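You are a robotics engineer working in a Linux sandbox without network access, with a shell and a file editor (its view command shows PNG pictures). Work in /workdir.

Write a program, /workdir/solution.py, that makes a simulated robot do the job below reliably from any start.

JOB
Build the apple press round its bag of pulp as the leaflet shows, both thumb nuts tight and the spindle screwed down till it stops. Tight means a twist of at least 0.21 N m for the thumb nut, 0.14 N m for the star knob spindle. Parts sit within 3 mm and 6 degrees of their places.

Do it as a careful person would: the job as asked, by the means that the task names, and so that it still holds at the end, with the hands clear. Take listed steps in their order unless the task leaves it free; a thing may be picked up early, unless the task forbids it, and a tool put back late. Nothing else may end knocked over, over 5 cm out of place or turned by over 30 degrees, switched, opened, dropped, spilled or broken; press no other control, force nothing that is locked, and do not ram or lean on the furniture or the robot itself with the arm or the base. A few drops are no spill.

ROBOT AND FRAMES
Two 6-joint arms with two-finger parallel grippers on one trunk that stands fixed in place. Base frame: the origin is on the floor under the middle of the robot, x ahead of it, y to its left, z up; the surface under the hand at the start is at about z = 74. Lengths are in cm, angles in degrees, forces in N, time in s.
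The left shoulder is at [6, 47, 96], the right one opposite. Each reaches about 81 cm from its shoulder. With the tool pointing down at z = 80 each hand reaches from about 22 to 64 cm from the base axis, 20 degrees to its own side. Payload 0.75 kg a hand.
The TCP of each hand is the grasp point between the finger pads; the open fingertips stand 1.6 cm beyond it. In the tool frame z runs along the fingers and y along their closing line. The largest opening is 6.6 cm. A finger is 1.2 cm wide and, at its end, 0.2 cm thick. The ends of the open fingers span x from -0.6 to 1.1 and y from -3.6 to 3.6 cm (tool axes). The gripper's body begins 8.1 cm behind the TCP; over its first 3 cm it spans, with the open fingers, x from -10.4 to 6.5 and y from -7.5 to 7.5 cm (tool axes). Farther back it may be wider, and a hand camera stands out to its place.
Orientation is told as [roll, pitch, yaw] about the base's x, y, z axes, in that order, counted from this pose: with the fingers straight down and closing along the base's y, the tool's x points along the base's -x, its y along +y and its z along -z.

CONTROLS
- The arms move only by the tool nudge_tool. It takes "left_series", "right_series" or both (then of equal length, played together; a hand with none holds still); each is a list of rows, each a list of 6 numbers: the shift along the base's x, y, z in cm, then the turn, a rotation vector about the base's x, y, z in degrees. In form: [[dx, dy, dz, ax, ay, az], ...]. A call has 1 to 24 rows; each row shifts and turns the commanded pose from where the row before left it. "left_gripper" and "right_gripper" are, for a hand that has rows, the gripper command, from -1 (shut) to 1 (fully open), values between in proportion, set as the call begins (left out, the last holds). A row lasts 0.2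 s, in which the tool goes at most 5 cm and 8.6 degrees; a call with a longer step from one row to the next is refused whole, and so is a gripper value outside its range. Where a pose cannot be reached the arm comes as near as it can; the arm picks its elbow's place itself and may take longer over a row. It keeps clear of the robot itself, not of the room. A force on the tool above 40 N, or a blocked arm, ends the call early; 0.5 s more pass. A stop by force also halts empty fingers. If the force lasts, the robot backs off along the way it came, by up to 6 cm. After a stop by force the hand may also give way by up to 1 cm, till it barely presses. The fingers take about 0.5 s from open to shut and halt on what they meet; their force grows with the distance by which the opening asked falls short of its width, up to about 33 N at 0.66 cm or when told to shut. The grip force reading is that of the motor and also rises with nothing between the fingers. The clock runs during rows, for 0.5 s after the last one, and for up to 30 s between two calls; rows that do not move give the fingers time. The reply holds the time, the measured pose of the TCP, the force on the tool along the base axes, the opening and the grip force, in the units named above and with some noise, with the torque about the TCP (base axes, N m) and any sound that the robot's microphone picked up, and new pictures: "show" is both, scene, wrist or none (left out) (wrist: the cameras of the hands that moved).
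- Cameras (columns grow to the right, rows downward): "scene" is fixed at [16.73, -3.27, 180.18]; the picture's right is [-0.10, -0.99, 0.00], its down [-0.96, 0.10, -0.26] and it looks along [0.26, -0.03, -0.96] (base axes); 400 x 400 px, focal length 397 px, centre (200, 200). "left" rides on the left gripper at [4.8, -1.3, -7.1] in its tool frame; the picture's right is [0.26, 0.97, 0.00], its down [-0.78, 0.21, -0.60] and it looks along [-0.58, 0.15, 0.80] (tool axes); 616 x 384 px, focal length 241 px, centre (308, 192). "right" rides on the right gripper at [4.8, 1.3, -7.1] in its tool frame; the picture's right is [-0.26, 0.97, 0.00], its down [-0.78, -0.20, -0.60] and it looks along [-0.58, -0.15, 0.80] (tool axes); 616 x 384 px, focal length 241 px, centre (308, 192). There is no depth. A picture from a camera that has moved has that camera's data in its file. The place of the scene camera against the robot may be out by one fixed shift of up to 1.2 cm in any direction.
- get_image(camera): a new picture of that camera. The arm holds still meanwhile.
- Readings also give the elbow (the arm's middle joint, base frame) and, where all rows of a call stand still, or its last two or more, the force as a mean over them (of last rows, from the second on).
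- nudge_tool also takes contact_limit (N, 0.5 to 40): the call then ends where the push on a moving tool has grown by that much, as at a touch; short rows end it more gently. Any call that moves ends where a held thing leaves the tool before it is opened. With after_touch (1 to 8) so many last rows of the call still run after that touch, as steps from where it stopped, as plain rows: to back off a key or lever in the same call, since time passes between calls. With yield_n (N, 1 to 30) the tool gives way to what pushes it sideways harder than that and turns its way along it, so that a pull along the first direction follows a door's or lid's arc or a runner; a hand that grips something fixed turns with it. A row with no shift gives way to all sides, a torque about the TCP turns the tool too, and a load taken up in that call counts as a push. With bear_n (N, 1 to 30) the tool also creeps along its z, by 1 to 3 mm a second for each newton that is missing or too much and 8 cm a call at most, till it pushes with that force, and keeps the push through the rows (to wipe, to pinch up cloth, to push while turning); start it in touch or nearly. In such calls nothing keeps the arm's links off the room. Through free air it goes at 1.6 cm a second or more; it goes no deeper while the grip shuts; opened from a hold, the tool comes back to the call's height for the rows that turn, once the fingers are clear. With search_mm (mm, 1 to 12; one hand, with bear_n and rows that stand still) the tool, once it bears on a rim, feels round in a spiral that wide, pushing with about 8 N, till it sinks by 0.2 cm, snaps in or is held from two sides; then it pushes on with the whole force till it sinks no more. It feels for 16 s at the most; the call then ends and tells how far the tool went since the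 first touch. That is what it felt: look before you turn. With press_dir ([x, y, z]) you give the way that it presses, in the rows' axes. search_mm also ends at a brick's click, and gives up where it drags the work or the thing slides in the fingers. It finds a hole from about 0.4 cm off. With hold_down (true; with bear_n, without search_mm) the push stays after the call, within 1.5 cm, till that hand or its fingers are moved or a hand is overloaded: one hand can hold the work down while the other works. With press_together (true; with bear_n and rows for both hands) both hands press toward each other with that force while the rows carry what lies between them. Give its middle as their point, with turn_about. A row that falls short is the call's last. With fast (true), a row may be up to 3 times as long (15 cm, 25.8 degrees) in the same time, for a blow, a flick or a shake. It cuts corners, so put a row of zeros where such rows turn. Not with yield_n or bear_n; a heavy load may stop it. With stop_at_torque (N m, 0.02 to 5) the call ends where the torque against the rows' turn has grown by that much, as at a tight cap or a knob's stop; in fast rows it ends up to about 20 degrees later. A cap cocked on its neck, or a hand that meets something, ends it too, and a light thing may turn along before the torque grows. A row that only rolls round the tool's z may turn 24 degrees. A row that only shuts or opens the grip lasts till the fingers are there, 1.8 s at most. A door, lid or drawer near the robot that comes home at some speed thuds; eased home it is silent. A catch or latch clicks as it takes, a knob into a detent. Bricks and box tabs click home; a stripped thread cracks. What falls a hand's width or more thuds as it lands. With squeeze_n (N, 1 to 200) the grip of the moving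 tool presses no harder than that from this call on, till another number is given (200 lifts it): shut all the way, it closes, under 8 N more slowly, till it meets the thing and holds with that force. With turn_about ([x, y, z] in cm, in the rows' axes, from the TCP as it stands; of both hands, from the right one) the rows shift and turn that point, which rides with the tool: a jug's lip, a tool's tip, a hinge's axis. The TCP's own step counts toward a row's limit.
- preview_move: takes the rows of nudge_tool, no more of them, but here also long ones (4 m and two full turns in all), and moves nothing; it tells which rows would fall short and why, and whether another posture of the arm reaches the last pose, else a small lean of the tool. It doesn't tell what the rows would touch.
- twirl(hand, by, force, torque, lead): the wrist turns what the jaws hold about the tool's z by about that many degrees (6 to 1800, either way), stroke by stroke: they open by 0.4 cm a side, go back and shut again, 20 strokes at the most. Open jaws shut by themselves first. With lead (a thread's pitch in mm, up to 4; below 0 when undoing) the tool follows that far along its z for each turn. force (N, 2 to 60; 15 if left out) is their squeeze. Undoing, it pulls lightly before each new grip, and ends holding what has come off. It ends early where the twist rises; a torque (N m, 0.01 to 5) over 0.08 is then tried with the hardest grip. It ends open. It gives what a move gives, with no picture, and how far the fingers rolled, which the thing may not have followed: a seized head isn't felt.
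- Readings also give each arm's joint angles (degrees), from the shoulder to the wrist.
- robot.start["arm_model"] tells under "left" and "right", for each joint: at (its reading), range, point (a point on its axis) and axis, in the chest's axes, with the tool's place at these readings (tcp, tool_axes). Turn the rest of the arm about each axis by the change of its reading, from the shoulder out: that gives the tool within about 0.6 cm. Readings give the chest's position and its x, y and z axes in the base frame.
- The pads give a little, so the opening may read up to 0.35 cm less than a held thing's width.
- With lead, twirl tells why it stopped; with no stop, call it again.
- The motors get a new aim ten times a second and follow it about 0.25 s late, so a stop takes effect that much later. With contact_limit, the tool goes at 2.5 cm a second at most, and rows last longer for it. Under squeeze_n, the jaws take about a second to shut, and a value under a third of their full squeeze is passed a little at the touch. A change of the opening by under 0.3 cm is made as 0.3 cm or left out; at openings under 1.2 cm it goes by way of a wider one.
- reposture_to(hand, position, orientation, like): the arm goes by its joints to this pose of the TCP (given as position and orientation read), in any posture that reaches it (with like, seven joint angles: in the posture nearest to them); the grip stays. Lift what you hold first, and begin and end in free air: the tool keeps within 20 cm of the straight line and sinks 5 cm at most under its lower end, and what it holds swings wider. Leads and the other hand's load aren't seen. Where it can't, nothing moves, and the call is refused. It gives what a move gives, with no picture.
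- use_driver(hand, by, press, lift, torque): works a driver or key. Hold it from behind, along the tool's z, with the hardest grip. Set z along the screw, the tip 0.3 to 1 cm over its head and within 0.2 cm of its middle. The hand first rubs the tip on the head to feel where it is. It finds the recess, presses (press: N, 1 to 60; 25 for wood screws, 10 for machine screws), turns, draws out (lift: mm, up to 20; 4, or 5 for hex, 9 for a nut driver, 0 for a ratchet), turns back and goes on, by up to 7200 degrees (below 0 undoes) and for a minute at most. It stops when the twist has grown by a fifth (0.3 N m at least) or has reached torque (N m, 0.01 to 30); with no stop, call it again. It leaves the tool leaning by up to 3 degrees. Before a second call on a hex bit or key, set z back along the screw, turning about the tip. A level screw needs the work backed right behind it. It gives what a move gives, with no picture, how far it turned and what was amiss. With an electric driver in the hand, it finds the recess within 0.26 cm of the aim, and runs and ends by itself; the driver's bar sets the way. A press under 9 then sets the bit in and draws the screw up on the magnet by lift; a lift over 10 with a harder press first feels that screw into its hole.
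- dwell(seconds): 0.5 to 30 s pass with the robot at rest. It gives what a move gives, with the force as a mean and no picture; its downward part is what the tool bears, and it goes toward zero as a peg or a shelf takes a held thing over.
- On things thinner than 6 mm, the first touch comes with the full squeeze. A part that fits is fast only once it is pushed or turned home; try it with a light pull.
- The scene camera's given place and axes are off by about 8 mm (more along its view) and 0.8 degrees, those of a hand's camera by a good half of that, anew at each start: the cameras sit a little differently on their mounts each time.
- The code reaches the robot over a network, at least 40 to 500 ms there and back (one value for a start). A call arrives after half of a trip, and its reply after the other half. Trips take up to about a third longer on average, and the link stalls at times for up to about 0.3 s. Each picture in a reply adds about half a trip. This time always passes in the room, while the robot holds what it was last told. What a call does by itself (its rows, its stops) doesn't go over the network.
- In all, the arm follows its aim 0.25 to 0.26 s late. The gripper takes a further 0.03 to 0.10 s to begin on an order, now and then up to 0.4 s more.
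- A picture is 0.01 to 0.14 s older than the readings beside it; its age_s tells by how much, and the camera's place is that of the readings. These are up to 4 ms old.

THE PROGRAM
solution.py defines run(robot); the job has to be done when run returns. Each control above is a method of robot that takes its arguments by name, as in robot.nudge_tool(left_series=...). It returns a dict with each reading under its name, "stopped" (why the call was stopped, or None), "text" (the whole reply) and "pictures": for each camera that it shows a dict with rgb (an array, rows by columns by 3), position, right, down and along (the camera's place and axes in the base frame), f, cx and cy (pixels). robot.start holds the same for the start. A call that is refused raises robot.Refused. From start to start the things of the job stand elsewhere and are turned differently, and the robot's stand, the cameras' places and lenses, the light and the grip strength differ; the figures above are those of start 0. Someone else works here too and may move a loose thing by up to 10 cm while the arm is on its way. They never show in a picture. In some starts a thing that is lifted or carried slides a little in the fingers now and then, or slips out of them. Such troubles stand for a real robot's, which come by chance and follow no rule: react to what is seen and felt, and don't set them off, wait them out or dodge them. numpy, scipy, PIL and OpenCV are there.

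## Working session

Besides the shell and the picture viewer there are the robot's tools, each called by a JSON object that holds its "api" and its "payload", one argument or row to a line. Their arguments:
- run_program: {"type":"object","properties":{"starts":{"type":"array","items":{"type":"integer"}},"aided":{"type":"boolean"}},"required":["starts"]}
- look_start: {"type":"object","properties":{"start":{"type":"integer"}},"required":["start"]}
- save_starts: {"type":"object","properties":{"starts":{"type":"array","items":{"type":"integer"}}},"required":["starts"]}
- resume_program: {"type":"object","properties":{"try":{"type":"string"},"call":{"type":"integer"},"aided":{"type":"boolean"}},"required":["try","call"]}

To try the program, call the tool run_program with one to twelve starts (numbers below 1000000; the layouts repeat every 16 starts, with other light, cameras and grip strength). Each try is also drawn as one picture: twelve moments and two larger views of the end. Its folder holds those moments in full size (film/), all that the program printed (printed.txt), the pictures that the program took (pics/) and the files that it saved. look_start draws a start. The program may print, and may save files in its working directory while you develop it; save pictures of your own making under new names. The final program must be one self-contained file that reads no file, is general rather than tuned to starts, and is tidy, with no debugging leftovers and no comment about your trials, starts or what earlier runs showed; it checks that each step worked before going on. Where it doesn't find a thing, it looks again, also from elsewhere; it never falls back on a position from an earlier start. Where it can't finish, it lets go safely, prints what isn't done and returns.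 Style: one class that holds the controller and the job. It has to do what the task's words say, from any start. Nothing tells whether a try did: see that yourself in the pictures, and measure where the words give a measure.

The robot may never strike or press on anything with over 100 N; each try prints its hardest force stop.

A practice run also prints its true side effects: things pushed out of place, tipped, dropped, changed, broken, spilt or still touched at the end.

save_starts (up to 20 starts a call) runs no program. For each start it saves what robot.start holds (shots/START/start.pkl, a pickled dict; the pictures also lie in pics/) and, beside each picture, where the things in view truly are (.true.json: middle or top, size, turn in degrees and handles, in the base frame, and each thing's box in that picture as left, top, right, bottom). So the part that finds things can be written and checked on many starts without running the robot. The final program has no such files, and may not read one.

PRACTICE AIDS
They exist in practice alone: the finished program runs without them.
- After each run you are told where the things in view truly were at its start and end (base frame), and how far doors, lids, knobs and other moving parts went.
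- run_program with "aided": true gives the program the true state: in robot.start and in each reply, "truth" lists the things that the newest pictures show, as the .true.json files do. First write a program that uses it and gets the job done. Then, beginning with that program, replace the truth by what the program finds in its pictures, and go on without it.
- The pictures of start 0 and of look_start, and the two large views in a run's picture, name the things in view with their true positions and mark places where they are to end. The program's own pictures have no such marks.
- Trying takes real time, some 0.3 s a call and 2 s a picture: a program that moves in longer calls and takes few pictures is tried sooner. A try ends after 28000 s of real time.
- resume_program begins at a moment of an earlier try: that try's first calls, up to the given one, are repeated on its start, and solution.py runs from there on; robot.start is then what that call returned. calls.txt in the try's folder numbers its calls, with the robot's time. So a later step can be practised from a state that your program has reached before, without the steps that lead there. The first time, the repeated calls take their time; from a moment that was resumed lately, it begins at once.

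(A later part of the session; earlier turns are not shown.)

```bash
cd /workdir && cat src/f_find.py src/g_fine.py
```

```text
    # -- finding the parts

    def lay_out(self, view, things):
        """Adds to a view the colours just over the table, of the ground there and of the light."""
        eye = view.pose[:3, 3]
        hits = CELLS + (CELLS - eye) * (PROBE / (eye[Z] - CELLS[:, Z:]))
        view.seen = (norm(CELLS - eye, axis=1) < 48) & (hits[:, X] > TABLE[0])
        view.seen[view.seen] = in_sight(view, hits[view.seen], things)
        view.colour = tint_at(view, CELLS.reshape(*CELL_GRID, 3)).reshape(-1, 3)
        view.ground = WOOD * ~on_board(hits)[:, None]
        light = view.colour - view.ground
        usual = np.median(light[view.seen], 0) if view.seen.any() else 0
        levels = ((light - usual) * 100 * view.seen[:, None] + 128).clip(0, 255).astype(np.uint8)
        levels = cv2.medianBlur(levels.reshape(*CELL_GRID, 3), 45).reshape(-1, 3)
        view.light = usual - 1.28 + levels / 100

    def seeds(self, kind, views, others):
        """The free places on the table whose colour is most like that of this sort of part."""
        looks = sum(view.seen for view in views)
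        votes = sum(view.seen * likeness(kind, view.colour - view.light, view.ground)
                    for view in views)
        radius = norm(grid(span(12, CELL), span(12, CELL)), axis=1).reshape(61, 61)
        patch = ((radius >= kind.radii[0]) & (radius <= kind.radii[1])).astype(float)

        def over_patch(values):
            return cv2.filter2D((values / (looks + 0.3)).reshape(CELL_GRID), -1,
                                patch / patch.sum(), borderType=cv2.BORDER_CONSTANT).ravel()

        free = distance(others, CELLS, 1) > 0.7
        score = free * over_patch(votes) / (0.3 + 0.7 * over_patch(looks))
        least = max(0.4 * score.max(), 0.1 * min(1, 3 / kind.radii[1]))
        while score.max() > least:
            best = score.argmax()
            score[norm(CELLS - CELLS[best], axis=1) < 2.4] = 0
            yield CELLS[best] - (0, 0, PROBE)

    def guesses(self, part, views, others):
        """Sets of poses and shifts to try: askew where the part was, at rest on likely spots."""
        kind = part.kind
        reach = 1.2 + 0.2 * kind.radii[1]
        spots = list(islice(self.seeds(kind, views, others[2:]), 20 if kind.radii[1] < 3 else 8))
        if part.pose is not None:
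            core = shift(*(part.pose @ kind.core)[:3, 3])
            tilts = grid(span(24, 6), span(24, 6))
            yield (core @ spin(X, tilts[:, 0]) @ spin(Y, tilts[:, 1]) @ inv(core) @ part.pose,
                   grid(span(1.2, 0.2), span(1.2, 0.2), np.arange(-0.4, 2, 0.2)))
            spots.insert(0, core[:3, 3])
        for spot in spots:
            levels = np.unique(on_board(spot + grid(*[(-2, 0, 2)] * 2, [0])) * BOARD_TOP)
            yield shift(*spot[:2]) @ kind.rests, grid(*[span(reach, reach / 9)] * 2, levels)

    def best_fit(self, kind, poses, shifts, views, others):
        """The best fit of a sort of part that starts from any of these poses and shifts.

        Its worth grows with the edges and the colour that agree, and falls if it would float in
        the air or stick in something.
        """
        core = (poses @ kind.core)[:, :3, 3].mean(0)
        core[Z] = moved(poses[len(poses) // 2], kind.skin)[:, Z].min() + shifts[:, Z].mean() + PROBE
        points = core + grid(*[(-1, 1)] * 2, (0, 1, 2))
        uses = [in_sight(view, points, others).mean() / norm(view.pose[:3, 3] - core)
                for view in views]
        views = [views[k] for k in np.argsort(uses)[:-6:-1] if uses[k] > 0]
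        fits, cell = [], norm(CELLS - core, axis=1).argmin()
        for start in search(kind.shape, poses, shifts, views, others, 1, 3 + len(poses) // 12, 60):
            fit = align(placed(kind.shape, start), start @ kind.core, views, others,
                        [0.3] * 3 + [6] * 3)
            fit.pose, fit.views = fit.change @ start, views
            body = moved(fit.pose, kind.body)
            tints = [tint_at(view, body[None])[0, in_sight(view, body, others)] - view.light[cell]
                     for view in views]
            colour = likeness(kind, np.vstack([np.zeros(3), *tints]), WOOD * ~on_board(core)).mean()
            fit.colour = colour  #dbg
            gap = distance(others, moved(fit.pose, kind.skin), 1.5).min()
            unrest = max(gap - 0.3, -gap - 0.8, 0)
            fit.worth = 0.79 * fit.share / kind.usual + 0.3 * (colour - unrest)
            fits.append(fit)
        return max(fits, key=lambda fit: fit.worth)

    def identify(self, part, views):
        """Seeks a part in these views, and notes its pose and whether that is beyond doubt."""
        kind, others, best = part.kind, self.things(part), None
        for view in views:
            self.lay_out(view, others[2:])
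        for poses, shifts in self.guesses(part, views, others):
            fit = self.best_fit(kind, poses, shifts, views, others)
            if fit.count > 35 and (best is None or fit.worth > best.worth):
                best = fit
            if best is not None and best.worth > 0.92 and best.count > 80:
                break
        part.sure = False
        if best is not None and best.worth > 0.78:
            well_seen = len(best.views) > 1 and best.count > 80
            part.pose, part.sure = best.pose, well_seen and best.worth > 0.92 - 0.015 * part.looks
        if best: log("identify", kind.name, best.worth > 0.78, part.sure, "w %.2f s %.2f c %.2f" % (best.worth, best.share, best.colour), best.count, len(best.views), (best.pose @ kind.middle)[:3, 3], best.pose[:3, 2])  #dbg
        if best: show(self, best.views[:2], part, best.pose)  #dbg

    def viewpoints(self, spots, need, chance):
        """Postures of the empty hands that look at some of these spots, chosen by their need."""
        for hand, arm in self.arms.items():
            for target in spots[chance.choice(len(spots), 4, p=need ** 2 / (need ** 2).sum())]:
                tools = self.sight_poses(hand, target, span(80, 20), range(-30, 60, 12), (19, 27))
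                for tool, joints in zip(tools, self.joints_for(hand, tools)):
                    if arm.held is None and slack(joints) > 4 and tool[Z, 3] > 11:
                        eye = (tool @ arm.mount)[:3, 3]
                        seen = angle_between(spots - eye, tool[:3, :3] @ SIGHT) < 32
                        yield Rec(hand=hand, joints=joints, eye=eye, seen=seen)

    def next_view(self, part, spots, need, earlier):
        """A picture from a new place, which shows as many as may be of the spots that need it."""
        things, obstacles = self.things(part), self.things()
        eyes = np.array([view.pose[:3, 3] for view in earlier] + [(0, 0, 1e3)])

        def gain(eye, seen):
            novelty = 1 - np.exp(-(norm(eyes - eye, axis=1).min() / 13) ** 2)
            return novelty * seen * np.minimum(1, (20 / norm(spots - eye, axis=1)) ** 2)

        def best_first(offers):
            return sorted(offers, key=lambda offer: -gain(offer.eye, offer.seen) @ need)

        def roomy(offer):
            return self.clearance(offer.hand, offer.joints, obstacles, cap=3.5)[0] > 3

        offers = best_first(self.viewpoints(spots, need, np.random.default_rng(len(earlier))))
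        offers = list(islice(filter(roomy, offers), 50))
        for offer in offers:
            offer.seen[offer.seen] = ~hidden(things, offer.eye, spots[offer.seen])
        for offer in best_first(offers):
            if self.make_way(offer.hand, offer.joints):
                self.travel(offer.hand, offer.joints)
                view = self.look(offer.hand)[0]
                need *= 1 - 0.7 * gain(offer.eye, in_sight(view, spots, things))
                return view
        raise RuntimeError("there is no place left to look from")

    def seek(self, part):
        """Looks for a part from new places: round where it was last seen, then all over."""
        spots, views = CELLS.reshape(*CELL_GRID, 3)[::4, ::4].reshape(-1, 3), []
        need, known = np.full(len(spots), 0.004), None
        for looks in range(1, 9):
            if part.pose is not known:
                known = part.pose
                away = norm(spots[:, :2] - (known @ part.kind.middle)[:2, 3], axis=1)
                need += np.exp(-(away / 3) ** 2) + 0.15 * np.exp(-(away / 11) ** 2)
            for _ in range(2):
                views.append(self.next_view(part, spots, need, views))
            part.looks = looks
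            self.identify(part, views)
            if part.sure:
                return
        raise LookupError(f"the {part.kind.name} is nowhere to be seen")

    def find_leaflet(self, views):
        """Adds the leaflet's easel to the things to keep clear of; if unsure, with ample room."""
        edges, others = [wires(zip(LEAFLET, LEAFLET[1:] + LEAFLET[:1]), 1.0)], self.things()
        points = grid([20, 33], [-18, 18], [3, 22])
        views = sorted(views, key=lambda view: -in_sight(view, points, others).sum())[:8]
        starts = search(edges, shift(21) @ spin(Z, span(30, 1.5)),
                        grid(span(6, 0.3), span(18, 0.4), [0]), views, others, 2, 3, 60)
        fits = [align(placed(edges, start), start, views, others, [1, 1, 0.1, 0.3, 0.3, 2],
                      (5, 4, 3, 2, 1, 1)) for start in starts]
        fit, start = max(zip(fits, starts), key=lambda pair: pair[0].share)
        log("leaflet", six_of(fit.change @ start), round(fit.share, 2))  #dbg
        pose, half = (fit.change @ start, 21.3) if fit.share > 0.5 else (shift(BOARD[1] + 1.5), 36)
        easel = slab(0, (-0.5, 19, -half, half), 27, (14, 16, -half, half), step=0)
        self.fixed += placed([easel], pose)

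    def take_stock(self, views):
        """Finds the leaflet and the parts in the pictures of the whole table."""
        self.find_leaflet(views)
        for stave in self.parts:
            near = sorted(views, key=lambda view: norm((view.pose - stave.pose)[:3, 3]))[:8]
            fit = self.match(stave, near, stave.pose, [0.1, 0.1, 0.02, 1, 1, 1])
            stave.sure = fit.share > 0.7 * STAVE.usual
            log("stave", round(fit.share, 2), fit.count)  #dbg
        for kind in BEAM, PLATE, BAG, HOOP, SPINDLE, SLEEVE, SLEEVE, NUT, NUT:
            self.parts.append(new_part(kind))
            self.identify(self.parts[-1], views)

    # -- fine moves

    def correction(self, hand, tool, point):
        """The miss at a point of the tool, the joint changes that end it, and their shares."""
        now = self.arms[hand].joints
        joints = now + np.vstack([np.zeros(6), np.eye(6)])
        misses = step_between(self.tool(hand, joints) @ shift(*point), tool @ shift(*point))
        rates = (misses[0] - misses[1:]) * MISS_WEIGHTS
        home = np.nan_to_num(self.joints_for(hand, tool) - now) * RELUCTANCE ** 2 / 3
        change = solve(rates @ rates.T + np.diag(RELUCTANCE ** 2),
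                       rates @ (misses[0] * MISS_WEIGHTS) + home)
        return misses[0], change, norm(rates, axis=1) * abs(change)

    def steer(self, hand, tool, point=TIP, within=0.08, tries=4):
        """Brings a point of the tool to where this pose puts it, in small steps."""
        arm = self.arms[hand]
        for _ in range(tries):
            miss, change, shares = self.correction(hand, tool, point)
            rec("steer", hand, _, miss)  #dbg
            if norm(miss * MISS_WEIGHTS) < within:
                return
            goal, active = arm.joints + change, shares >= min(0.3 * within, shares.max())
            push = active * FRICTION * np.sign(change)
            self.send(hand, [self.command_for(hand, goal) + arm.trim + push])
            arm.trim = arm.trim + 0.4 * active * (goal - arm.joints).clip(-0.5, 0.5)

    def glide(self, hand, end, step=0.7, start=None, point=TIP):
        """Moves the tool straight to a pose. Returns by how much a point of it falls short."""
        start = self.tool(hand) if start is None else start
        way = step_between(start, end)
        count = int(max(norm(way[:3]) / step, norm(way[3:]) / (6 * step))) + 1
        poses = stepped(start, way * np.linspace(0, 1, count + 1)[:, None])
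        self.follow(hand, self.joints_for(hand, poses))
        return ((end - self.tool(hand)) @ shift(*point))[:3, 3]

    # -- choosing a hold

    def reach_cost(self, hand, tools, rises):
        """How awkward these tool poses are, also when drawn back and when lifted."""
        joints = self.joints_for(hand, np.array(
            [tools, tools @ shift(z=-BACK_OFF), shift(z=rises) @ tools]))
        room = slack(joints).min(0)
        low = moved(tools, HAND_CORNERS)[..., Z].min(-1)
        roll = abs(joints[0][..., [3, 5]]).sum(-1)
        stretch = (60 - joints[[0, 2]][..., 2].min(0)).clip(0, None)
        cost = 8 / (2 + room.clip(0, None)) + np.nan_to_num((roll / 200) ** 2 + stretch ** 2 / 200)
        return np.where((room > 1) & (low > 0.1), cost, np.inf)

    def room_cost(self, hand, tool, width, rise, obstacles, least):
        """How close the hand comes to other things at this pose, on the way there and above it."""
        poses = [tool @ shift(z=-back) for back in (0, BACK_OFF / 3, BACK_OFF)]
        poses += [shift(z=up) @ tool for up in np.arange(rise, 0, -1.5)]
        gap = self.clearance(hand, self.joints_for(hand, np.array(poses)), obstacles,
                             min(width, OPEN), cap=0.8).min()
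        return np.inf if gap < least else 4 * max(0.8 - gap, 0) ** 2 + 15 * max(0.1 - gap, 0)

    def cheapest_hold(self, hand, ways, ends, obstacles, limit):
        """The cost, the hold and the choice at each end of a hand's best move under the limit.

        The room round the hand is slow to work out, so only the front runners are checked for it.
        """
        prices = np.array([hold.price for hold in ways])
        for end in ends:
            end.costs = self.reach_cost(hand, end.tools, end.rises) + end.drops
            end.checked = np.zeros(end.costs.shape, bool)
        for impatience in np.arange(0, 3, 0.003):
            costs = [end.costs + impatience * ~end.checked for end in ends]
            totals = prices + sum(cost.min(1) for cost in costs)
            k = totals.argmin()
            if totals[k] >= limit:
                break
            choice = [cost[k].argmin() for cost in costs]
            fresh = [(end, j) for end, j in zip(ends, choice) if not end.checked[k, j]]
            if not fresh:
                return totals[k], ways[k], choice
            end, j = fresh[-1]
            end.checked[k, j] = True
            end.costs[k, j] += self.room_cost(hand, end.tools[k, j], ways[k].width + end.spare,
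                                              end.rises[j], obstacles, end.least)
        return None

    def plan(self, part, source, target, cramped=False):
        """The best way for one hand to take a part from one place to another, or None.

        Without a source, the part is in a hand already and keeps its hold. In a `cramped` place
        the fingers open less and may brush what stands beside the part.
        """
        kind, obstacles, best = part.kind, self.things(part), None
        hands, ways, spare = list(SIDE), kind.holds, LET_GO if cramped else SPARE
        if source is None:
            hands = [self.hand_with(part)]
            arm = self.arms[hands[0]]
            ways = [Rec(pose=inv(arm.grip), width=arm.gauge + 0.1, price=0)]
        grips = np.array([hold.pose for hold in ways])[:, None]

        def end_at(where, heights, opening, least):
            drops = np.repeat(heights, len(kind.turns))
            poses = where.pose @ np.tile(kind.turns, (len(heights), 1, 1))
            return Rec(poses=poses, tools=shift(z=drops) @ poses @ grips, drops=drops,
                       rises=where.rise - drops, spare=opening, least=least)

        ends = [end_at(source, [0], spare, -0.2 if cramped else 0.1)] if source else []
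        ends.append(end_at(target, target.drops, LET_GO, -0.15))
        for hand in hands:
            found = self.cheapest_hold(hand, ways, ends, obstacles, best.cost if best else np.inf)
            if found:
                cost, hold, choice = found
                best = Rec(hand=hand, hold=hold, cost=cost, target=target, spare=spare,
                           start=ends[0].poses[choice[0]], goal=ends[-1].poses[choice[-1]],
                           drop=ends[-1].drops[choice[-1]])
        return best

    def source_of(self, part):
        """The place where a part is, with the lift that gets it clear; None if it is in a hand."""
        if self.hand_with(part):
            return None
        others, points = self.things(part), moved(part.pose, part.kind.skin)
        for entry in np.arange(0, 9.5, 0.3):
            if distance(others, points + (0, 0, entry + 0.5), 1).min() > 0.35:
                break
        return place(part.pose, entry)

    def halts(self, part):
        """Free places where a part can be set down, standing or lying, to be taken anew."""
        kind, things = part.kind, self.things(part)
        clearings = [shift(x, y, BOARD_TOP) for x, y in CLEARINGS]
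        standing = [place(pose) for pose in clearings]
        lying = [place(pose @ side) for pose in clearings for side in kind.sides]
        if kind is SPINDLE:
            standing = [place(CUP @ shift(z=BOARD_TOP), 2.95)]
        if kind is STAVE:
            standing = [*map(socket_place, SOCKET_ORDER[:-5:-1]), *map(holder_place, HOLDERS[::-1])]

        def free(one):
            others, room = (things[len(self.fixed):], 0.3) if one.entry else (things[2:], 1.5)
            elsewhere = self.hand_with(part) or not sits(part, one)
            return elsewhere and distance(others, moved(one.pose, kind.skin), 2).min() > room

        return [*islice(filter(free, standing), 5), *islice(filter(free, lying), 16)]

    def first_leg(self, part, target, cramped=False):
        """The plan to start with: straight to the target, or to a halt for a new hold."""
        source, halts, last_halts = self.source_of(part), self.halts(part), []
        best = self.plan(part, source, target, cramped)
        for count, halt in enumerate(halts):
            if best and (best.cost < 2 * HALT_PRICE or count > 4):
                break
            last = self.plan(part, halt, target)
            first = last and self.plan(part, source, halt, cramped)
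            if last:
                last_halts.append(halt)
            if first:
                first.cost += last.cost + HALT_PRICE
                best = best if best and best.cost <= first.cost else first
        if best:
            return best
        firsts = [self.plan(part, source, halt, cramped) for halt in halts]
        firsts = sorted(filter(None, firsts), key=lambda plan: plan.cost)
        for first in firsts:
            if any(self.plan(part, first.target, halt) for halt in last_halts[:4]):
                return first
        if firsts:
            return firsts[0]
        if cramped:
            raise RuntimeError(f"neither hand can take the {part.kind.name} to its place")
        return self.first_leg(part, target, cramped=True)
```

```bash
cd /workdir && cat src/h_hand.py src/i_screw.py src/j_job.py
```

```text
    # -- watching the work

    def watch(self, hand, part, anew=False):
        """Puts the other hand's camera where it sees the part across this hand's view."""
        other, pose = OTHER[hand], self.pose_of(part)
        points = moved(pose, part.kind.skin[::len(part.kind.skin) // 60 + 1])
        target = (points.mean(0) + pose[:3, 3]) / 2
        own_ray = target - (self.tool(hand) @ self.arms[hand].mount)[:3, 3]
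        obstacles, screens = self.things() + self.body(hand), self.things(part) + self.body(hand)
        tools = np.vstack([self.tool(other)[None], self.sight_poses(
            other, target, span(75, 15), range(-10, 80, 10), (21, 25, 30, 36, 44))])
        joints = self.joints_for(other, tools)
        rays = target - (tools @ self.arms[other].mount)[:, :3, 3]
        costs = (norm(rays, axis=1) / 10 + 4 * (unit(rays) @ unit(own_ray)) ** 2
                 + 6 * (unit(rays)[:, Z] + 0.5) ** 2 + 1e3 * (slack(joints) < 4))
        costs[0] += 1e3 * (angle_between(rays[0], tools[0, :3, :3] @ SIGHT) > 18) - 0.5
        costs += 3 * anew * (angle_between(rays, rays[0]) < 25)
        offers = []
        for k in np.argsort(costs)[:120]:
            if costs[k] > 100 or len(offers) > 3 and costs[k] > min(offers)[0]:
                break
            if self.clearance(other, joints[k], obstacles, cap=4.5)[0] > 4:
                offers.append((costs[k] + 4 * hidden(screens, target - rays[k], points).mean(), k))
        for _, k in sorted(offers)[:4]:
            log("watch", _, k, rays[k], unit(rays[k]) @ unit(own_ray))  #dbg
            if k == 0:
                return
            if self.route(other, joints[k]):
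                self.travel(other, joints[k])
                return

    def match(self, part, views, frame, doubt, turns=EYE[None], shifts=NO_SHIFT):
        """Fits a part to the views, from its supposed pose and the best of these changes to it."""
        pose, others, shape, fits = self.pose_of(part), self.things(part), part.kind.shape, []
        starts = search(shape, frame @ turns @ inv(frame) @ pose, shifts @ frame[:3, :3].T,
                        views, others, 1, 4)
        for start in [pose] + starts:
            fit = align(placed(shape, start), start @ inv(pose) @ frame, views, others, doubt,
                        (2, 1.5, 1, 1, 1))
            fit.pose = fit.change @ start
            fits.append(fit)
        return max(fits, key=lambda fit: fit.share + 0.02 * (fit is fits[0]))

    def measure_grip(self, hand, reaches=(1, 2.5)):
        """Finds how the held part sits in the fingers. Tells whether the cameras made it out."""
        arm = self.arms[hand]
        views, kind = self.look(OTHER[hand], hand), arm.held.kind
        if arm.width < 0.88 * arm.gauge - 0.3:
            raise RuntimeError(f"the {kind.name} has slipped")
        frame = self.tool(hand) @ shift(*TIP) @ shift(z=-0.6)
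        for reach in reaches:
            slides = span(0.8 * reach, 0.1)
            fit = self.match(arm.held, views, frame, [0.2, 0.15, 0.2, 3, 4, 3],
                             spin(Y, span(12 * reach, 2)), grid(slides, span(0.2, 0.1), slides))
            log("grip", six_of(inv(frame) @ fit.pose @ inv(self.pose_of(arm.held)) @ frame), round(fit.share, 2), fit.count)  #dbg
            if fit.share > 0.8 * kind.usual:
                break
        arm.grip = inv(self.tool(hand)) @ fit.pose
        show(self, views, arm.held)  #dbg
        return fit.share > 0.72 * kind.usual

    def check_part(self, part, hands, doubt, reach=(1, 1, 0)):
        """Measures a part that stands free, and notes whether it is there at all."""
        views = self.look(*hands)
        fit = self.match(part, views, shift(*part.pose[:3, 3]), doubt,
                         shifts=grid(*[span(half, 0.1) for half in reach]))
        log("part", step_between(part.pose, fit.pose), round(fit.share, 2), fit.count)  #dbg
        show(self, views, part, fit.pose)  #dbg
        part.sure = fit.share > 0.72 * part.kind.usual
        if part.sure:
            part.pose = fit.pose

    # -- taking and placing

    def fetch(self, part, plan):
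        """Takes hold of a part and lifts it."""
        hand, arm, hold = plan.hand, self.arms[plan.hand], plan.hold
        part.pose, rise = plan.start, self.source_of(part).rise
        opening = min(hold.width + plan.spare, OPEN)
        self.set_opening(hand, opening)
        self.go_to(hand, part.pose @ hold.pose @ shift(z=-BACK_OFF))
        self.check_part(part, [hand], (0.15, 0.15, 0.03, 1, 1, 1))
        if not part.sure or norm((part.pose - plan.start)[:3, 3]) > 0.6:
            raise RuntimeError(f"the {part.kind.name} isn't where it was")
        tool, part.sure = part.pose @ hold.pose, False
        self.steer(hand, tool @ shift(z=-2.5), within=0.1)
        if norm(self.glide(hand, tool)) > 0.9:
            raise RuntimeError(f"the fingers don't get round the {part.kind.name}")
        self.steer(hand, tool, within=0.1, tries=3)
        self.set_opening(hand, 0)
        log("shut", arm.width, hold.width, (self.tool(hand) - tool)[:3, 3])  #dbg
        if abs(arm.width + 0.1 - hold.width) > 0.25 + 0.12 * hold.width:
            self.set_opening(hand, opening)
            raise RuntimeError(f"the fingers have missed the {part.kind.name}")
        arm.held, arm.grip, arm.gauge = part, inv(self.tool(hand)) @ part.pose, arm.width
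        self.glide(hand, shift(z=rise) @ tool, 0.5)
        log("lift", (shift(z=rise) @ tool - self.tool(hand))[:3, 3], arm.width, arm.force)  #dbg

    def carrying(self, plan, height):
        """The tool pose that has the held part this high over its goal."""
        return shift(z=height) @ plan.goal @ inv(self.arms[plan.hand].grip)

    def peck(self, plan, spread):
        """Lowers the held part into the mouth of its seat. Tells whether it went in.

        Where it lands on the rim, the next try aims anew, and up to `spread` to one side.
        """
        hand, entry, foot = plan.hand, plan.target.entry, self.arms[plan.hand].grip[:3, 3]
        above, inside = [self.carrying(plan, h) for h in (entry + 0.5, max(entry - 0.7, plan.drop))]
        lead = np.zeros(3)
        self.steer(hand, above, foot)
        for k in range(5 if spread else 3):
            aside = (spin(Z, 90 * k + 170 * spread) @ shift(spread * (k > 0)))[:3, 3]
            aim = shift(*lead + aside)
            if k:
                self.glide(hand, aim @ above)
            short = self.glide(hand, aim @ inside, 0.3, aim @ above, foot)
            log("enter", lead, aside, short - lead, self.arms[hand].force)  #dbg
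            if short[Z] < -0.3:
                push, start = np.array([0, 0, max(short[Z], -0.45)]), aim @ inside
                short = self.glide(hand, shift(*push) @ start, 0.3, start, foot) - push
                log("  push", short - lead, self.arms[hand].force)  #dbg
            if short[Z] > -0.3:
                return True
            lead += 0.6 * (short - lead) * (1, 1, 0)
        return False

    def lower(self, plan, height, lead=(0, 0, 0)):
        """Lowers the held part to this height over its goal. Returns its miss, None if unseen."""
        hand, arm = plan.hand, self.arms[plan.hand]
        now = (self.pose_of(arm.held) - plan.goal)[Z, 3]
        if now > max(height, plan.drop) + 0.1:
            start, end = [shift(*lead) @ self.carrying(plan, one) for one in (now, height)]
            self.glide(hand, end, 0.5, start)
        seen = self.measure_grip(hand)
        log("seat", (self.pose_of(arm.held) - plan.goal)[:3, 3], lead, arm.force)  #dbg
        return (self.pose_of(arm.held) - plan.goal)[:3, 3] if seen else None

    def seat(self, plan):
        """Takes a part that has entered its seat all the way down. Tells whether it is there."""
        hand, foot, lead = plan.hand, self.arms[plan.hand].grip[:3, 3], np.zeros(3)
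        if plan.target.loose and self.lower(plan, 0.45) is not None:
            for _ in range(3):
                self.steer(hand, self.carrying(plan, 0.4), foot, 0.05)
                miss = self.lower(plan, -0.05, lead)
                if miss is None or norm(miss[:2]) < 0.13:
                    break
                lead -= 0.7 * miss.clip(-0.3, 0.3) * (1, 1, 0)
        else:
            miss = self.lower(plan, plan.drop - 0.05)
        highest, widest = plan.drop + 0.22, max(plan.target.within, 0.4)
        if miss is None or miss[Z] > highest:
            miss = self.lower(plan, plan.drop - 0.25, lead)
        return miss is not None and miss[Z] < highest and norm(miss[:2]) < widest

    def deliver(self, plan):
        """Brings the held part into its place."""
        hand, arm, target = plan.hand, self.arms[plan.hand], plan.target
        self.go_to(hand, self.carrying(plan, target.rise))
        self.watch(hand, arm.held)
        for spread in 0, 0.16, 0.27:
            before = arm.grip
            self.steer(hand, self.carrying(plan, target.entry + 0.8), before[:3, 3], 0.2)
            self.measure_grip(hand, [2.5])
            if norm(step_between(inv(before), inv(arm.grip)) * (1, 1, 1, 0.1, 0.1, 0.1)) > 1:
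                raise RuntimeError(f"the {arm.held.kind.name} has slid in the fingers")
            if self.peck(plan, spread) and self.seat(plan):
                return
            self.glide(hand, self.carrying(plan, target.rise), 0.5)
            self.sync(hand)
            self.watch(hand, arm.held, anew=True)
        raise RuntimeError(f"the {arm.held.kind.name} doesn't go in")

    def release(self, plan):
        """Lets go of the part, draws back and looks at it."""
        hand, arm = plan.hand, self.arms[plan.hand]
        part, tool = arm.held, self.tool(hand)
        part.pose, arm.held = plan.goal, None
        self.set_opening(hand, min(plan.hold.width + LET_GO, OPEN))
        self.glide(hand, tool @ shift(z=-BACK_OFF))
        self.check_part(part, [OTHER[hand], hand], (0.15, 0.15, 0.15, 2, 2, 2))

    def recover(self, trouble):
        """Gets the hands clear after a step has gone wrong, and notes what they have lost."""
        print(f"Trouble: {trouble}.")
        log("TROUBLE", trouble)  #dbg
        self.call("dwell", seconds=0.5)
        for hand, arm in self.arms.items():
            if arm.held is not None and arm.width < 0.5 * arm.gauge:
                pose = self.pose_of(arm.held)
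                fall = moved(pose, arm.held.kind.skin)[:, Z].min() - BOARD_TOP
                arm.held.pose, arm.held.sure, arm.held = shift(z=-fall) @ pose, False, None
            tool, others = self.tool(hand), self.things(arm.held)
            if self.clearance(hand, arm.joints, others, load=self.load_of(hand))[0] < 1:
                away = tool @ shift(z=-BACK_OFF) if arm.held is None else shift(z=1) @ tool
                try:
                    self.glide(hand, away)
                except self.troubles as more:
                    print(f"Trouble: {more}.")
                self.sync(hand)

    def install(self, part, target):
        """Gets a part into its place and sees it there, whatever happens to it on the way."""
        for _ in range(12):
            try:
                in_hand = self.hand_with(part)
                if not in_hand and not part.sure:
                    self.seek(part)
                if not in_hand and sits(part, target):
                    if target.thread:
                        self.screw(part, target)
                    return
                plan = self.first_leg(part, target)
                log("MOVE", part.kind.name, ps(plan))  #dbg
                if not in_hand:
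                    self.fetch(part, plan)
                self.deliver(plan)
                self.release(plan)
            except self.troubles as trouble:
                self.recover(trouble)
        raise LookupError(f"the {part.kind.name} won't go into its place")

    # -- screwing

    def arc(self, part, target):
        """The hand and the hold that give the longest clockwise stroke.

        The arc's `door` is an angle along it at which the hand can come and go.
        """
        turns, things, best = spin(Z, np.arange(270, -270, -6.0)), self.things(part), None
        axis = target.pose[:2, 3]
        ends = shift(*axis, np.array([[part.pose[Z, 3]], [target.thread.seat]]))
        slanted = [hold for hold in part.kind.holds
                   if hold.width > 2 and 15 < np.degrees(np.arcsin(hold.pose[X, Z])) < 62]
        for hand, hold in product(SIDE, slanted):
            tools, opening = ends @ turns @ hold.pose, min(hold.width + WIDE_SPARE, OPEN)
            joints = self.joints_for(hand, tools)
            good = ((slack(joints) > 3) & (joints[..., 2] > 42)).all(0)
            if good.any():
                good[good] = self.clearance(hand, joints[1, good], things, opening, cap=0.5) > 0.15
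            good[1:] &= abs(np.diff(joints[0], axis=0)).max(1) < 25
            roomy, first = (slack(self.joints_for(hand, tools @ shift(z=-BACK_OFF))) > 0).all(0), 0
            for last in range(len(turns)):
                first = max(first, last - 21) if good[last] else last + 1
                length, doors = 6 * (last - first), 6 * np.flatnonzero(roomy[first:last + 1])
                worth = length - 20 * hold.price
                if len(doors) and (best is None or worth > best.worth):
                    best = Rec(hand=hand, axis=axis, first=turns[first] @ hold.pose, length=length,
                               door=doors[len(doors) // 2], width=hold.width, opening=opening,
                               worth=worth)
        if best is None or best.length < 30:
            raise RuntimeError(f"neither hand can turn the {part.kind.name}")
        return best

    def on_arc(self, arc, part, angles):
        """Tool poses at these angles along the arc, at the part's present height."""
        return shift(*arc.axis, part.pose[Z, 3]) @ spin(Z, -np.asarray(angles)) @ arc.first

    def swing(self, arc, part, start, end, step=6.0, twist=None):
        """Turns the tool along the arc. Tells whether the twist limit ended that."""
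        count = int(abs(end - start) / step + 0.99) or 2
        tools = self.on_arc(arc, part, np.linspace(start, end, count + 1))
        return self.follow(arc.hand, self.joints_for(arc.hand, tools), twist)

    def stroke(self, arc, part, thread, start, squeeze, gentle):
        """Grips a part and turns it on. Returns the angle reached and whether it got stiff."""
        hand, arm, tool = arc.hand, self.arms[arc.hand], self.on_arc(arc, part, start)
        end, step, twist = (start + 36, 1.5, thread.twist) if gentle else (arc.length, 6.0, 0.15)
        self.sync(hand)
        self.steer(hand, tool, within=0.12)
        self.set_opening(hand, 0, squeeze_n=squeeze)
        gripped = arm.width > 0.75 * arc.width
        w0 = arm.width  #dbg
        stiff = gripped and self.swing(arc, part, start, min(end, arc.length), step, twist)
        turned = -six_of(self.tool(hand) @ inv(tool))[3 + Z]
        log("stroke", "%.0f+%.0f" % (start, turned), "w %.2f %.2f" % (w0, arm.width), (self.tool(hand) - self.on_arc(arc, part, start + turned))[:3, 3], gentle, stiff)  #dbg
        self.set_opening(hand, arc.opening, squeeze_n=FULL_SQUEEZE)
        if not gripped:
            raise RuntimeError(f"the fingers have missed the {part.kind.name}")
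        sunk = min(thread.pitch * turned / 360, max(part.pose[Z, 3] - thread.seat, 0))
        part.pose = shift(z=-sunk) @ part.pose
        return start + turned, stiff

    def screw(self, part, target):
        """Screws a part down that stands on its thread, stroke by stroke, till it is tight.

        While it runs free, a light grip keeps the press from being shaken. Once it gets stiff, the
        strokes are slow and begin on its flats, so that the grip itself adds no twist. It is tight
        when two of those in a row end at the full twist.
        """
        thread, arc, stops, seated = target.thread, self.arc(part, target), 0, 0
        hand, angle, door = arc.hand, arc.door, self.on_arc(arc, part, arc.door)
        log("ARC", hand, arc.length, arc.door, angle_between(arc.first[:3, 2], -EYE[2, :3]))  #dbg
        self.travel(OTHER[hand], REST)
        self.set_opening(hand, arc.opening)
        self.go_to(hand, door @ shift(z=-BACK_OFF))
        self.steer(hand, door @ shift(z=-2.5), within=0.12)
        self.glide(hand, door)
        for count in range(120):
            if count % 3 == 0:
                self.check_part(part, [hand], (0.03, 0.03, 0.2, 0.5, 0.5, 0.1), (0, 0, 0.6))
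                log("Z", count, part.pose[:3, 3], part.sure)  #dbg
                if not sits(part, target):
                    raise RuntimeError(f"the {part.kind.name} isn't on its thread")
            on_flats = (angle - 3) % thread.flats
            start = on_flats if stops and on_flats < arc.length - 15 else 0
            self.swing(arc, part, angle, start)
            seated += part.pose[Z, 3] < thread.seat + 0.05
            squeeze = thread.squeeze if stops or seated > 4 else LIGHT_SQUEEZE
            angle, stiff = self.stroke(arc, part, thread, start, squeeze, gentle=stops > 0)
            stops = stops + 1 if stiff else 0
            if stops > 2:
                break
        self.sync(hand)
        self.swing(arc, part, angle, arc.door)
        self.glide(hand, self.on_arc(arc, part, arc.door) @ shift(z=-BACK_OFF))
        if stops <= 2:
            raise LookupError(f"the {part.kind.name} doesn't get tight")
        self.watch(hand, part)
        self.check_part(part, [OTHER[hand], hand], (0.1, 0.1, 0.2, 0.5, 0.5, 0.1), (0, 0, 1.5))
        log("TIGHT", part.pose[:3, 3], part.sure)  #dbg
        truth(self, OTHER[hand], part)  #dbg
        if not part.sure or part.pose[Z, 3] > thread.seat + 0.4:
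            raise RuntimeError(f"the {part.kind.name} isn't seen to be down")

    # -- setting staves upright

    def crooked_staves(self):
        """Looks the basket over from several sides. Returns the staves that are out of place."""
        staves = list(islice(self.steps(), len(SOCKETS)))
        tops = np.array([(target.pose @ STAVE_TOP)[:3, 3] + (0, 0, 0.2) for _, target in staves])
        need, views = np.ones(len(tops)), []
        for _ in range(4):
            views.append(self.next_view(None, tops, need, views))
        for part, target in staves:
            part.pose = target.pose
        for part, target in staves:
            fit = self.match(part, views, target.pose, (0.1, 0.1, 0.1, 2, 3, 2),
                             spin(Y, span(10, 1)))
            part.sure = fit.share > 0.72 * STAVE.usual
            part.pose = fit.pose if part.sure else part.pose
            log("review", "%.2f" % fit.share, fit.count, ((fit.pose - target.pose) @ STAVE.middle)[:3, 3])  #dbg
        return [(part, target) for part, target in staves if not (part.sure and sits(part, target))]

    def touch_for(self, part):
        """The hand and the tool pose that best put a fingertip on top of a stave."""
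        top, others, offers = (part.pose @ STAVE_TOP)[:3, 3], self.things(part), []
        tools = shift(*top) @ pointing(*grid(span(90, 10), range(15, 76, 6)).T) @ shift(*-NAIL)
        for hand in SIDE:
            costs = self.reach_cost(hand, tools, 2) + 2 * tools[:, Z, Z]
            offers += [(costs[k] + self.room_cost(hand, tools[k], 0, 2, others, 0.3), hand, k)
                       for k in np.flatnonzero(np.isfinite(costs))]
        cost, hand, k = min(offers, default=(np.inf, None, 0))
        log("touch", cost, hand, tools[k][:3, 2])  #dbg
        if cost == np.inf:
            raise RuntimeError("neither hand reaches the leaning stave")
        return hand, tools[k]

    def set_upright(self, part, target):
        """Puts a fingertip on top of a leaning stave and draws the top over the foot."""
        hand, tool = self.touch_for(part)
        x, y, _ = ((target.pose - part.pose) @ STAVE_TOP)[:3, 3]
        way = shift([0, 0, x, x], [0, 0, y, y], [0.6, -0.25, -0.25, 2]) @ tool
        self.set_opening(hand, SPARE)
        self.go_to(hand, shift(z=2) @ tool)
        self.look(hand)
        self.set_opening(hand, 0)
        self.steer(hand, way[0], NAIL)
        for start, end in zip(way, way[1:]):
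            self.glide(hand, end, 0.3, start)
            log("upright", (end - self.tool(hand))[:3, 3], self.arms[hand].force)  #dbg
        self.set_opening(hand, SPARE)

    def straighten_staves(self):
        """Makes sure that all staves stand upright in their sockets."""
        for _ in range(5):
            try:
                crooked = self.crooked_staves()
                if not crooked:
                    return
                for part, target in crooked:
                    if part.sure and norm((part.pose - target.pose)[:3, 3]) < 0.3:
                        self.set_upright(part, target)
                    else:
                        self.install(part, target)
            except self.troubles as trouble:
                self.recover(trouble)
        raise LookupError("a stave won't stand upright")

    # -- the job

    def steps(self):
        """The parts with their places, in the leaflet's order."""
        def of(kind):
            return [part for part in self.parts if part.kind is kind]

        def posts(kind):
            parts = sorted(of(kind), key=lambda part: 0 if part.pose is None else -part.pose[Y, 3])
            return zip(parts, (POST_Y, -POST_Y))

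        yield from zip(of(STAVE), map(socket_place, SOCKET_ORDER))
        yield of(HOOP)[0], place(shift(z=10.6), 1.4, within=0.3, loose=True)
        yield of(BAG)[0], place(shift(z=SOCKET_FLOOR), 8.9, within=0.26, loose=True)
        yield of(PLATE)[0], place(shift(z=9.3), 3.1, within=0.26, loose=True)
        for sleeve, y in posts(SLEEVE):
            yield sleeve, place(shift(0, y, POST_SHOULDER), ROD_TOP - POST_SHOULDER, (0, 1, 2))
        yield of(BEAM)[0], place(shift(z=15.28), ROD_TOP - 15.28, within=0.3)
        for nut, y in posts(NUT):
            yield nut, place(shift(0, y, 17.63), ROD_TOP - 17.63, thread=NUT_THREAD)
        yield of(SPINDLE)[0], place(shift(z=14.8), 2.06, (0, 0.6), thread=SPINDLE_THREAD)

    def put_down(self, hand):
        """Sets a held part down in a free place, or else lowers it till it touches, and lets go."""
        arm, part = self.arms[hand], self.arms[hand].held
        for halt in self.halts(part):
            try:
                plan = self.plan(part, None, halt)
                if plan:
                    self.deliver(plan)
                    self.release(plan)
            except self.troubles as trouble:
                self.recover(trouble)
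            if arm.held is None:
                return
        self.nudge(hand, [[0, 0, -1.5, 0, 0, 0]] * 20, contact_limit=12)
        part.pose, arm.held = self.pose_of(part), None
        self.set_opening(hand, min(arm.width + SPARE, OPEN))
        self.sync(hand)

    def park(self):
        """Gets both hands empty and clear of the work."""
        for hand, arm in self.arms.items():
            for _ in range(3):
                try:
                    if arm.held is not None:
                        self.put_down(hand)
                    self.travel(hand, REST)
                    break
                except self.troubles as trouble:
                    self.recover(trouble)

    def build(self):
        """Does the job, or as much of it as can be done."""
        done = 0
        try:
            self.wake()
            self.find_press()
            self.take_stock(self.survey())
            checkpoint(self, "stock")  #dbg
            for part, target in self.steps():
                log("STEP", done, part.kind.name)  #dbg
                if part.kind is HOOP:
                    self.straighten_staves()
                self.install(part, target)
                checkpoint(self, "step%d" % done)  #dbg
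                done += 1
            print("The press is built, the nuts are tight and the spindle is screwed down.")
        except (LookupError, *self.troubles) as trouble:
            log("GIVE UP", trouble)  #dbg
            print(f"Stopped: {trouble}. Not done: {', '.join(kind.name for kind in ORDER[done:])}.")
        self.park()


def run(robot):
    PressBuilder(robot).build()
```

```bash
cd /workdir && cat t31.py; cat t23.py; ls runs/045_start57 | head -30; cat dev_solution.py; cat devrun.py
```

```text
"""t31.py RUN_START : plate position in all stored views after it was placed"""
from devrun import *
import glob,re
d='runs/'+sys.argv[1]; L=open(d+'/log.txt').read().split('\n'); on=False
for i,l in enumerate(L):
    if l.startswith('CHECKPOINT step12'): on=True
    if on and l.startswith('STEP'): print(l)
    m=re.match(r'  \[s(\d+) call (\d+)',l)
    if on and m:
        D=pickle.load(open(d+'/s/%03d.pkl'%int(m[1]),'rb')); views=[fat(v) for v in D['views']]
        others=fixtures()+[s for s in D['others'] if not (s.kind=='drum' and s.radii[0] in (4.28,1.99))]+placed(getattr(press,D['kind'].upper()).shape,D['pose'])
        pose=shift(z=9.3)
        st=search(PLATE.shape,[pose],grid(span(1,.1),span(1,.1),[0]),views,others,1,2)
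        fs=[]
        for s in st+[pose]:
            f=align(placed(PLATE.shape,s),s,views,others,[.2,.2,.1,2,2,.1],(2,1.5,1,1,1)); f.pose=f.change@s; fs.append(f)
        f=max(fs,key=lambda f:f.share)
        if f.count>25: print('  s',m[1],'call',m[2],(f.pose@PLATE.middle)[:3,3].round(2),f.pose[:2,2].round(2),round(f.share,2),f.count,L[i-1][:5])
from devrun import *
press.log=lambda *a: None
def state(run,k,n):
    b=restore(None,'runs/%s_start%d/stock.ck'%(run,k))
    for i,(part,target) in enumerate(b.steps()):
        if i==n: return b,part,target
        part.pose=target.pose
if __name__=='__main__':
    b,part,target=state('035',9,5); plan=b.first_leg(part,target); print(ps(plan))
    arm=b.arms['left']; part.pose=plan.start; arm.joints=b.joints_for('left',shift(z=b.source_of(part).rise)@plan.start@plan.hold.pose); arm.held=part; arm.grip=inv(plan.hold.pose); arm.width=2.3
    goal=b.joints_for('left',b.carrying(plan,target.rise)); print(arm.joints,goal,slack(goal))
    th=b.things(part); print(b.clearance('left',np.array([arm.joints,goal]),th,load=b.load_of('left')))
    for nm,J in ('src',arm.joints),('goal',goal):
      print(nm,[(float(b.clearance('left',j,th,load=b.load_of('left'))[0].round(2)),int(slack(j))) for j in [b.joints_for('left',shift(z=z)@b.tool('left',J)) for z in (1,2,4,6,8,12)]])
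    for m in 1.2,.6: t=time.time(); print(m,b.route('left',goal,m),time.time()-t)
    b,part,target=state('035',11,2); ob=b.things(part)
    for hand in SIDE:
        row=[]
        for h in STAVE.holds:
          for d in target.drops:
            tools=shift(z=d)@target.pose@STAVE.turns@h.pose; c=b.reach_cost(hand,tools,np.full(len(tools),target.rise-d))
            for j in np.flatnonzero(np.isfinite(c)):
                c2=b.room_cost(hand,tools[j],h.width+LET_GO,target.rise-d,ob)
                row.append((round(c[j]+c2+h.price+d,1),h.width,d,int(angle_between(h.pose[:3,2],-EYE[2,:3])),int(j)))
        print(hand,len(row),[tuple(map(float,r)) for r in sorted(row)[:8]])
    print(b.fixed[-1].pose)
calls.txt
film
film.png
log.txt
pics
printed.txt
rec.pkl
s
solution.py
step0.ck
step1.ck
step10.ck
step11.ck
step12.ck
step13.ck
step14.ck
step15.ck
step16.ck
step17.ck
step18.ck
step2.ck
step3.ck
step4.ck
step5.ck
step6.ck
step7.ck
step8.ck
step9.ck
stock.ck
import sys; sys.path.insert(0,'/workdir')
from devrun import *
@guard
def run(robot):
    PressBuilder(Proxy(robot)).build()
"""Development harness: logging, picture store, checkpoints."""
import pickle, time, sys, os, traceback
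from viz import *
import press
def log(*a):
    with open('log.txt','a') as f: print(*a,file=f)
def slim(v): return Rec(**{**vars(v),'rgb':v.rgb.astype(np.uint8),'tone':None,'maps':{}})
def fat(v):
    w=view_of(dict(rgb=v.rgb,position=[0,0,0],right=[1,0,0],down=[0,1,0],along=[0,0,1],f=v.f,cx=0,cy=0)); v.rgb=w.rgb; v.tone=w.tone; return v
COUNT=[0,0]
def show(b,views,part,pose=None):
    pose=b.pose_of(part) if pose is None else pose; COUNT[1]+=1
    os.makedirs('s',exist_ok=True)
    pickle.dump(dict(views=[slim(v) for v in views],kind=part.kind.name,pose=pose,others=b.things(part)[len(b.fixed):],tools={h:b.tool(h) for h in b.arms}),open('s/%03d.pkl'%COUNT[1],'wb'))
    log('  [s%d call %d]'%(COUNT[1],COUNT[0]))
press.log=log; press.show=show
class Proxy:
    def __init__(s,robot,base=0): s.r=robot; s.start=robot.start; s.Refused=robot.Refused; COUNT[0]=base; s.last=None
    def __getattr__(s,name):
        f=getattr(s.r,name)
        def g(**k):
            COUNT[0]+=1; r=f(**k); s.last=r if 'clock' in r else s.last
            odd={k2:v for k2,v in r.items() if k2 not in KNOWN and not k2.startswith(('stopped in','left_','right_','left joints allow','right joints allow'))}
            if r.get('stopped') or odd: log('  !',COUNT[0],name,str(r.get('stopped'))[:75],odd)
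            return r
        return g
KNOWN={'stopped','text','clock','chest position','chest axes','pictures','arm_model','truth','taken'}
def checkpoint(b,name):
    st={k:v for k,v in vars(b).items() if k not in('robot','troubles')}
    st['parts']=[Rec(**{**vars(p),'kind':p.kind.name}) for p in b.parts]
    st['arms']={h:Rec(**{**vars(a),'held':None if a.held is None else [p is a.held for p in b.parts].index(True)}) for h,a in b.arms.items()}
    if 'views' in st: st['views']=[slim(v) for v in st['views']]
    pickle.dump((COUNT[0],st),open(name+'.ck','wb')); log('CHECKPOINT',name,COUNT[0],'cpu',round(time.process_time()),'clock',b.robot.last['clock'])
def restore(robot,path,cls=None):
    n,st=pickle.load(open(path,'rb')); b=(cls or PressBuilder).__new__(cls or PressBuilder); vars(b).update(st); b.fixed=fixtures()+placed(TRUNK,b.base)+(b.fixed[-1:] if len(b.parts)>15 else [])
    for p in b.parts: p.kind=getattr(press,p.kind.upper())
    for a in b.arms.values(): a.held=None if a.held is None else b.parts[a.held]
    if 'views' in st: b.views=[fat(v) for v in b.views]
    b.troubles=(RuntimeError,robot.Refused) if robot else (RuntimeError,)
    if robot: b.robot=Proxy(robot,n); b.note_reply(robot.start)
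    return b
def guard(f):
    def run(robot):
        t=time.time()
        try: f(robot)
        except Exception: log(traceback.format_exc()[-1500:])
        log('END calls',COUNT[0],'wall',round(time.time()-t),'cpu',round(time.process_time()))
    return run
def ps(p):
    if p is None: return 'none'
    z=p.hold.pose[:3,2]
    return '%s w%.2f h%.2f t%d cost %.1f drop %.2f %s->%s'%(p.hand,p.hold.width,p.hold.pose[2,3],angle_between(z,np.array([0,0,-1.])),p.cost,p.drop,p.start[:3,3].round(1),p.goal[:3,3].round(1))
press.ps=ps
def rec(*a):
    with open('rec.pkl','ab') as f: pickle.dump(a,f)
def recs(d):
    out=[]
    with open(d+'/rec.pkl','rb') as f:
        while True:
            try: out.append(pickle.load(f))
            except EOFError: return out
press.rec=rec

press.checkpoint=checkpoint
def twist(b,hand,part):
    arm=b.arms[hand]; return (arm.torque+np.cross((b.tool(hand)-part.pose)[:3,3],arm.force)/100)[2]
def truth(b,hand,part):
    if 'truth' not in b.robot.start: return
    if part.kind.name=='nut' and part.pose[2,3]>17.05: return
    r=b.robot.get_image(camera=hand); T=r.get('truth',[]); T=T['things'] if isinstance(T,dict) else T
    for t in T:
        if part.kind.name in t['name'] and abs((b.base@np.append(t['centre'],1))[1]-part.pose[1,3])<3: log('   TRUE',t['centre'],t.get('yaw'),t.get('tilt'),{k:v for k,v in t.items() if k not in ('name','centre','size','yaw','tilt','box','foot_top_z')})
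press.twist=twist; press.truth=truth
```

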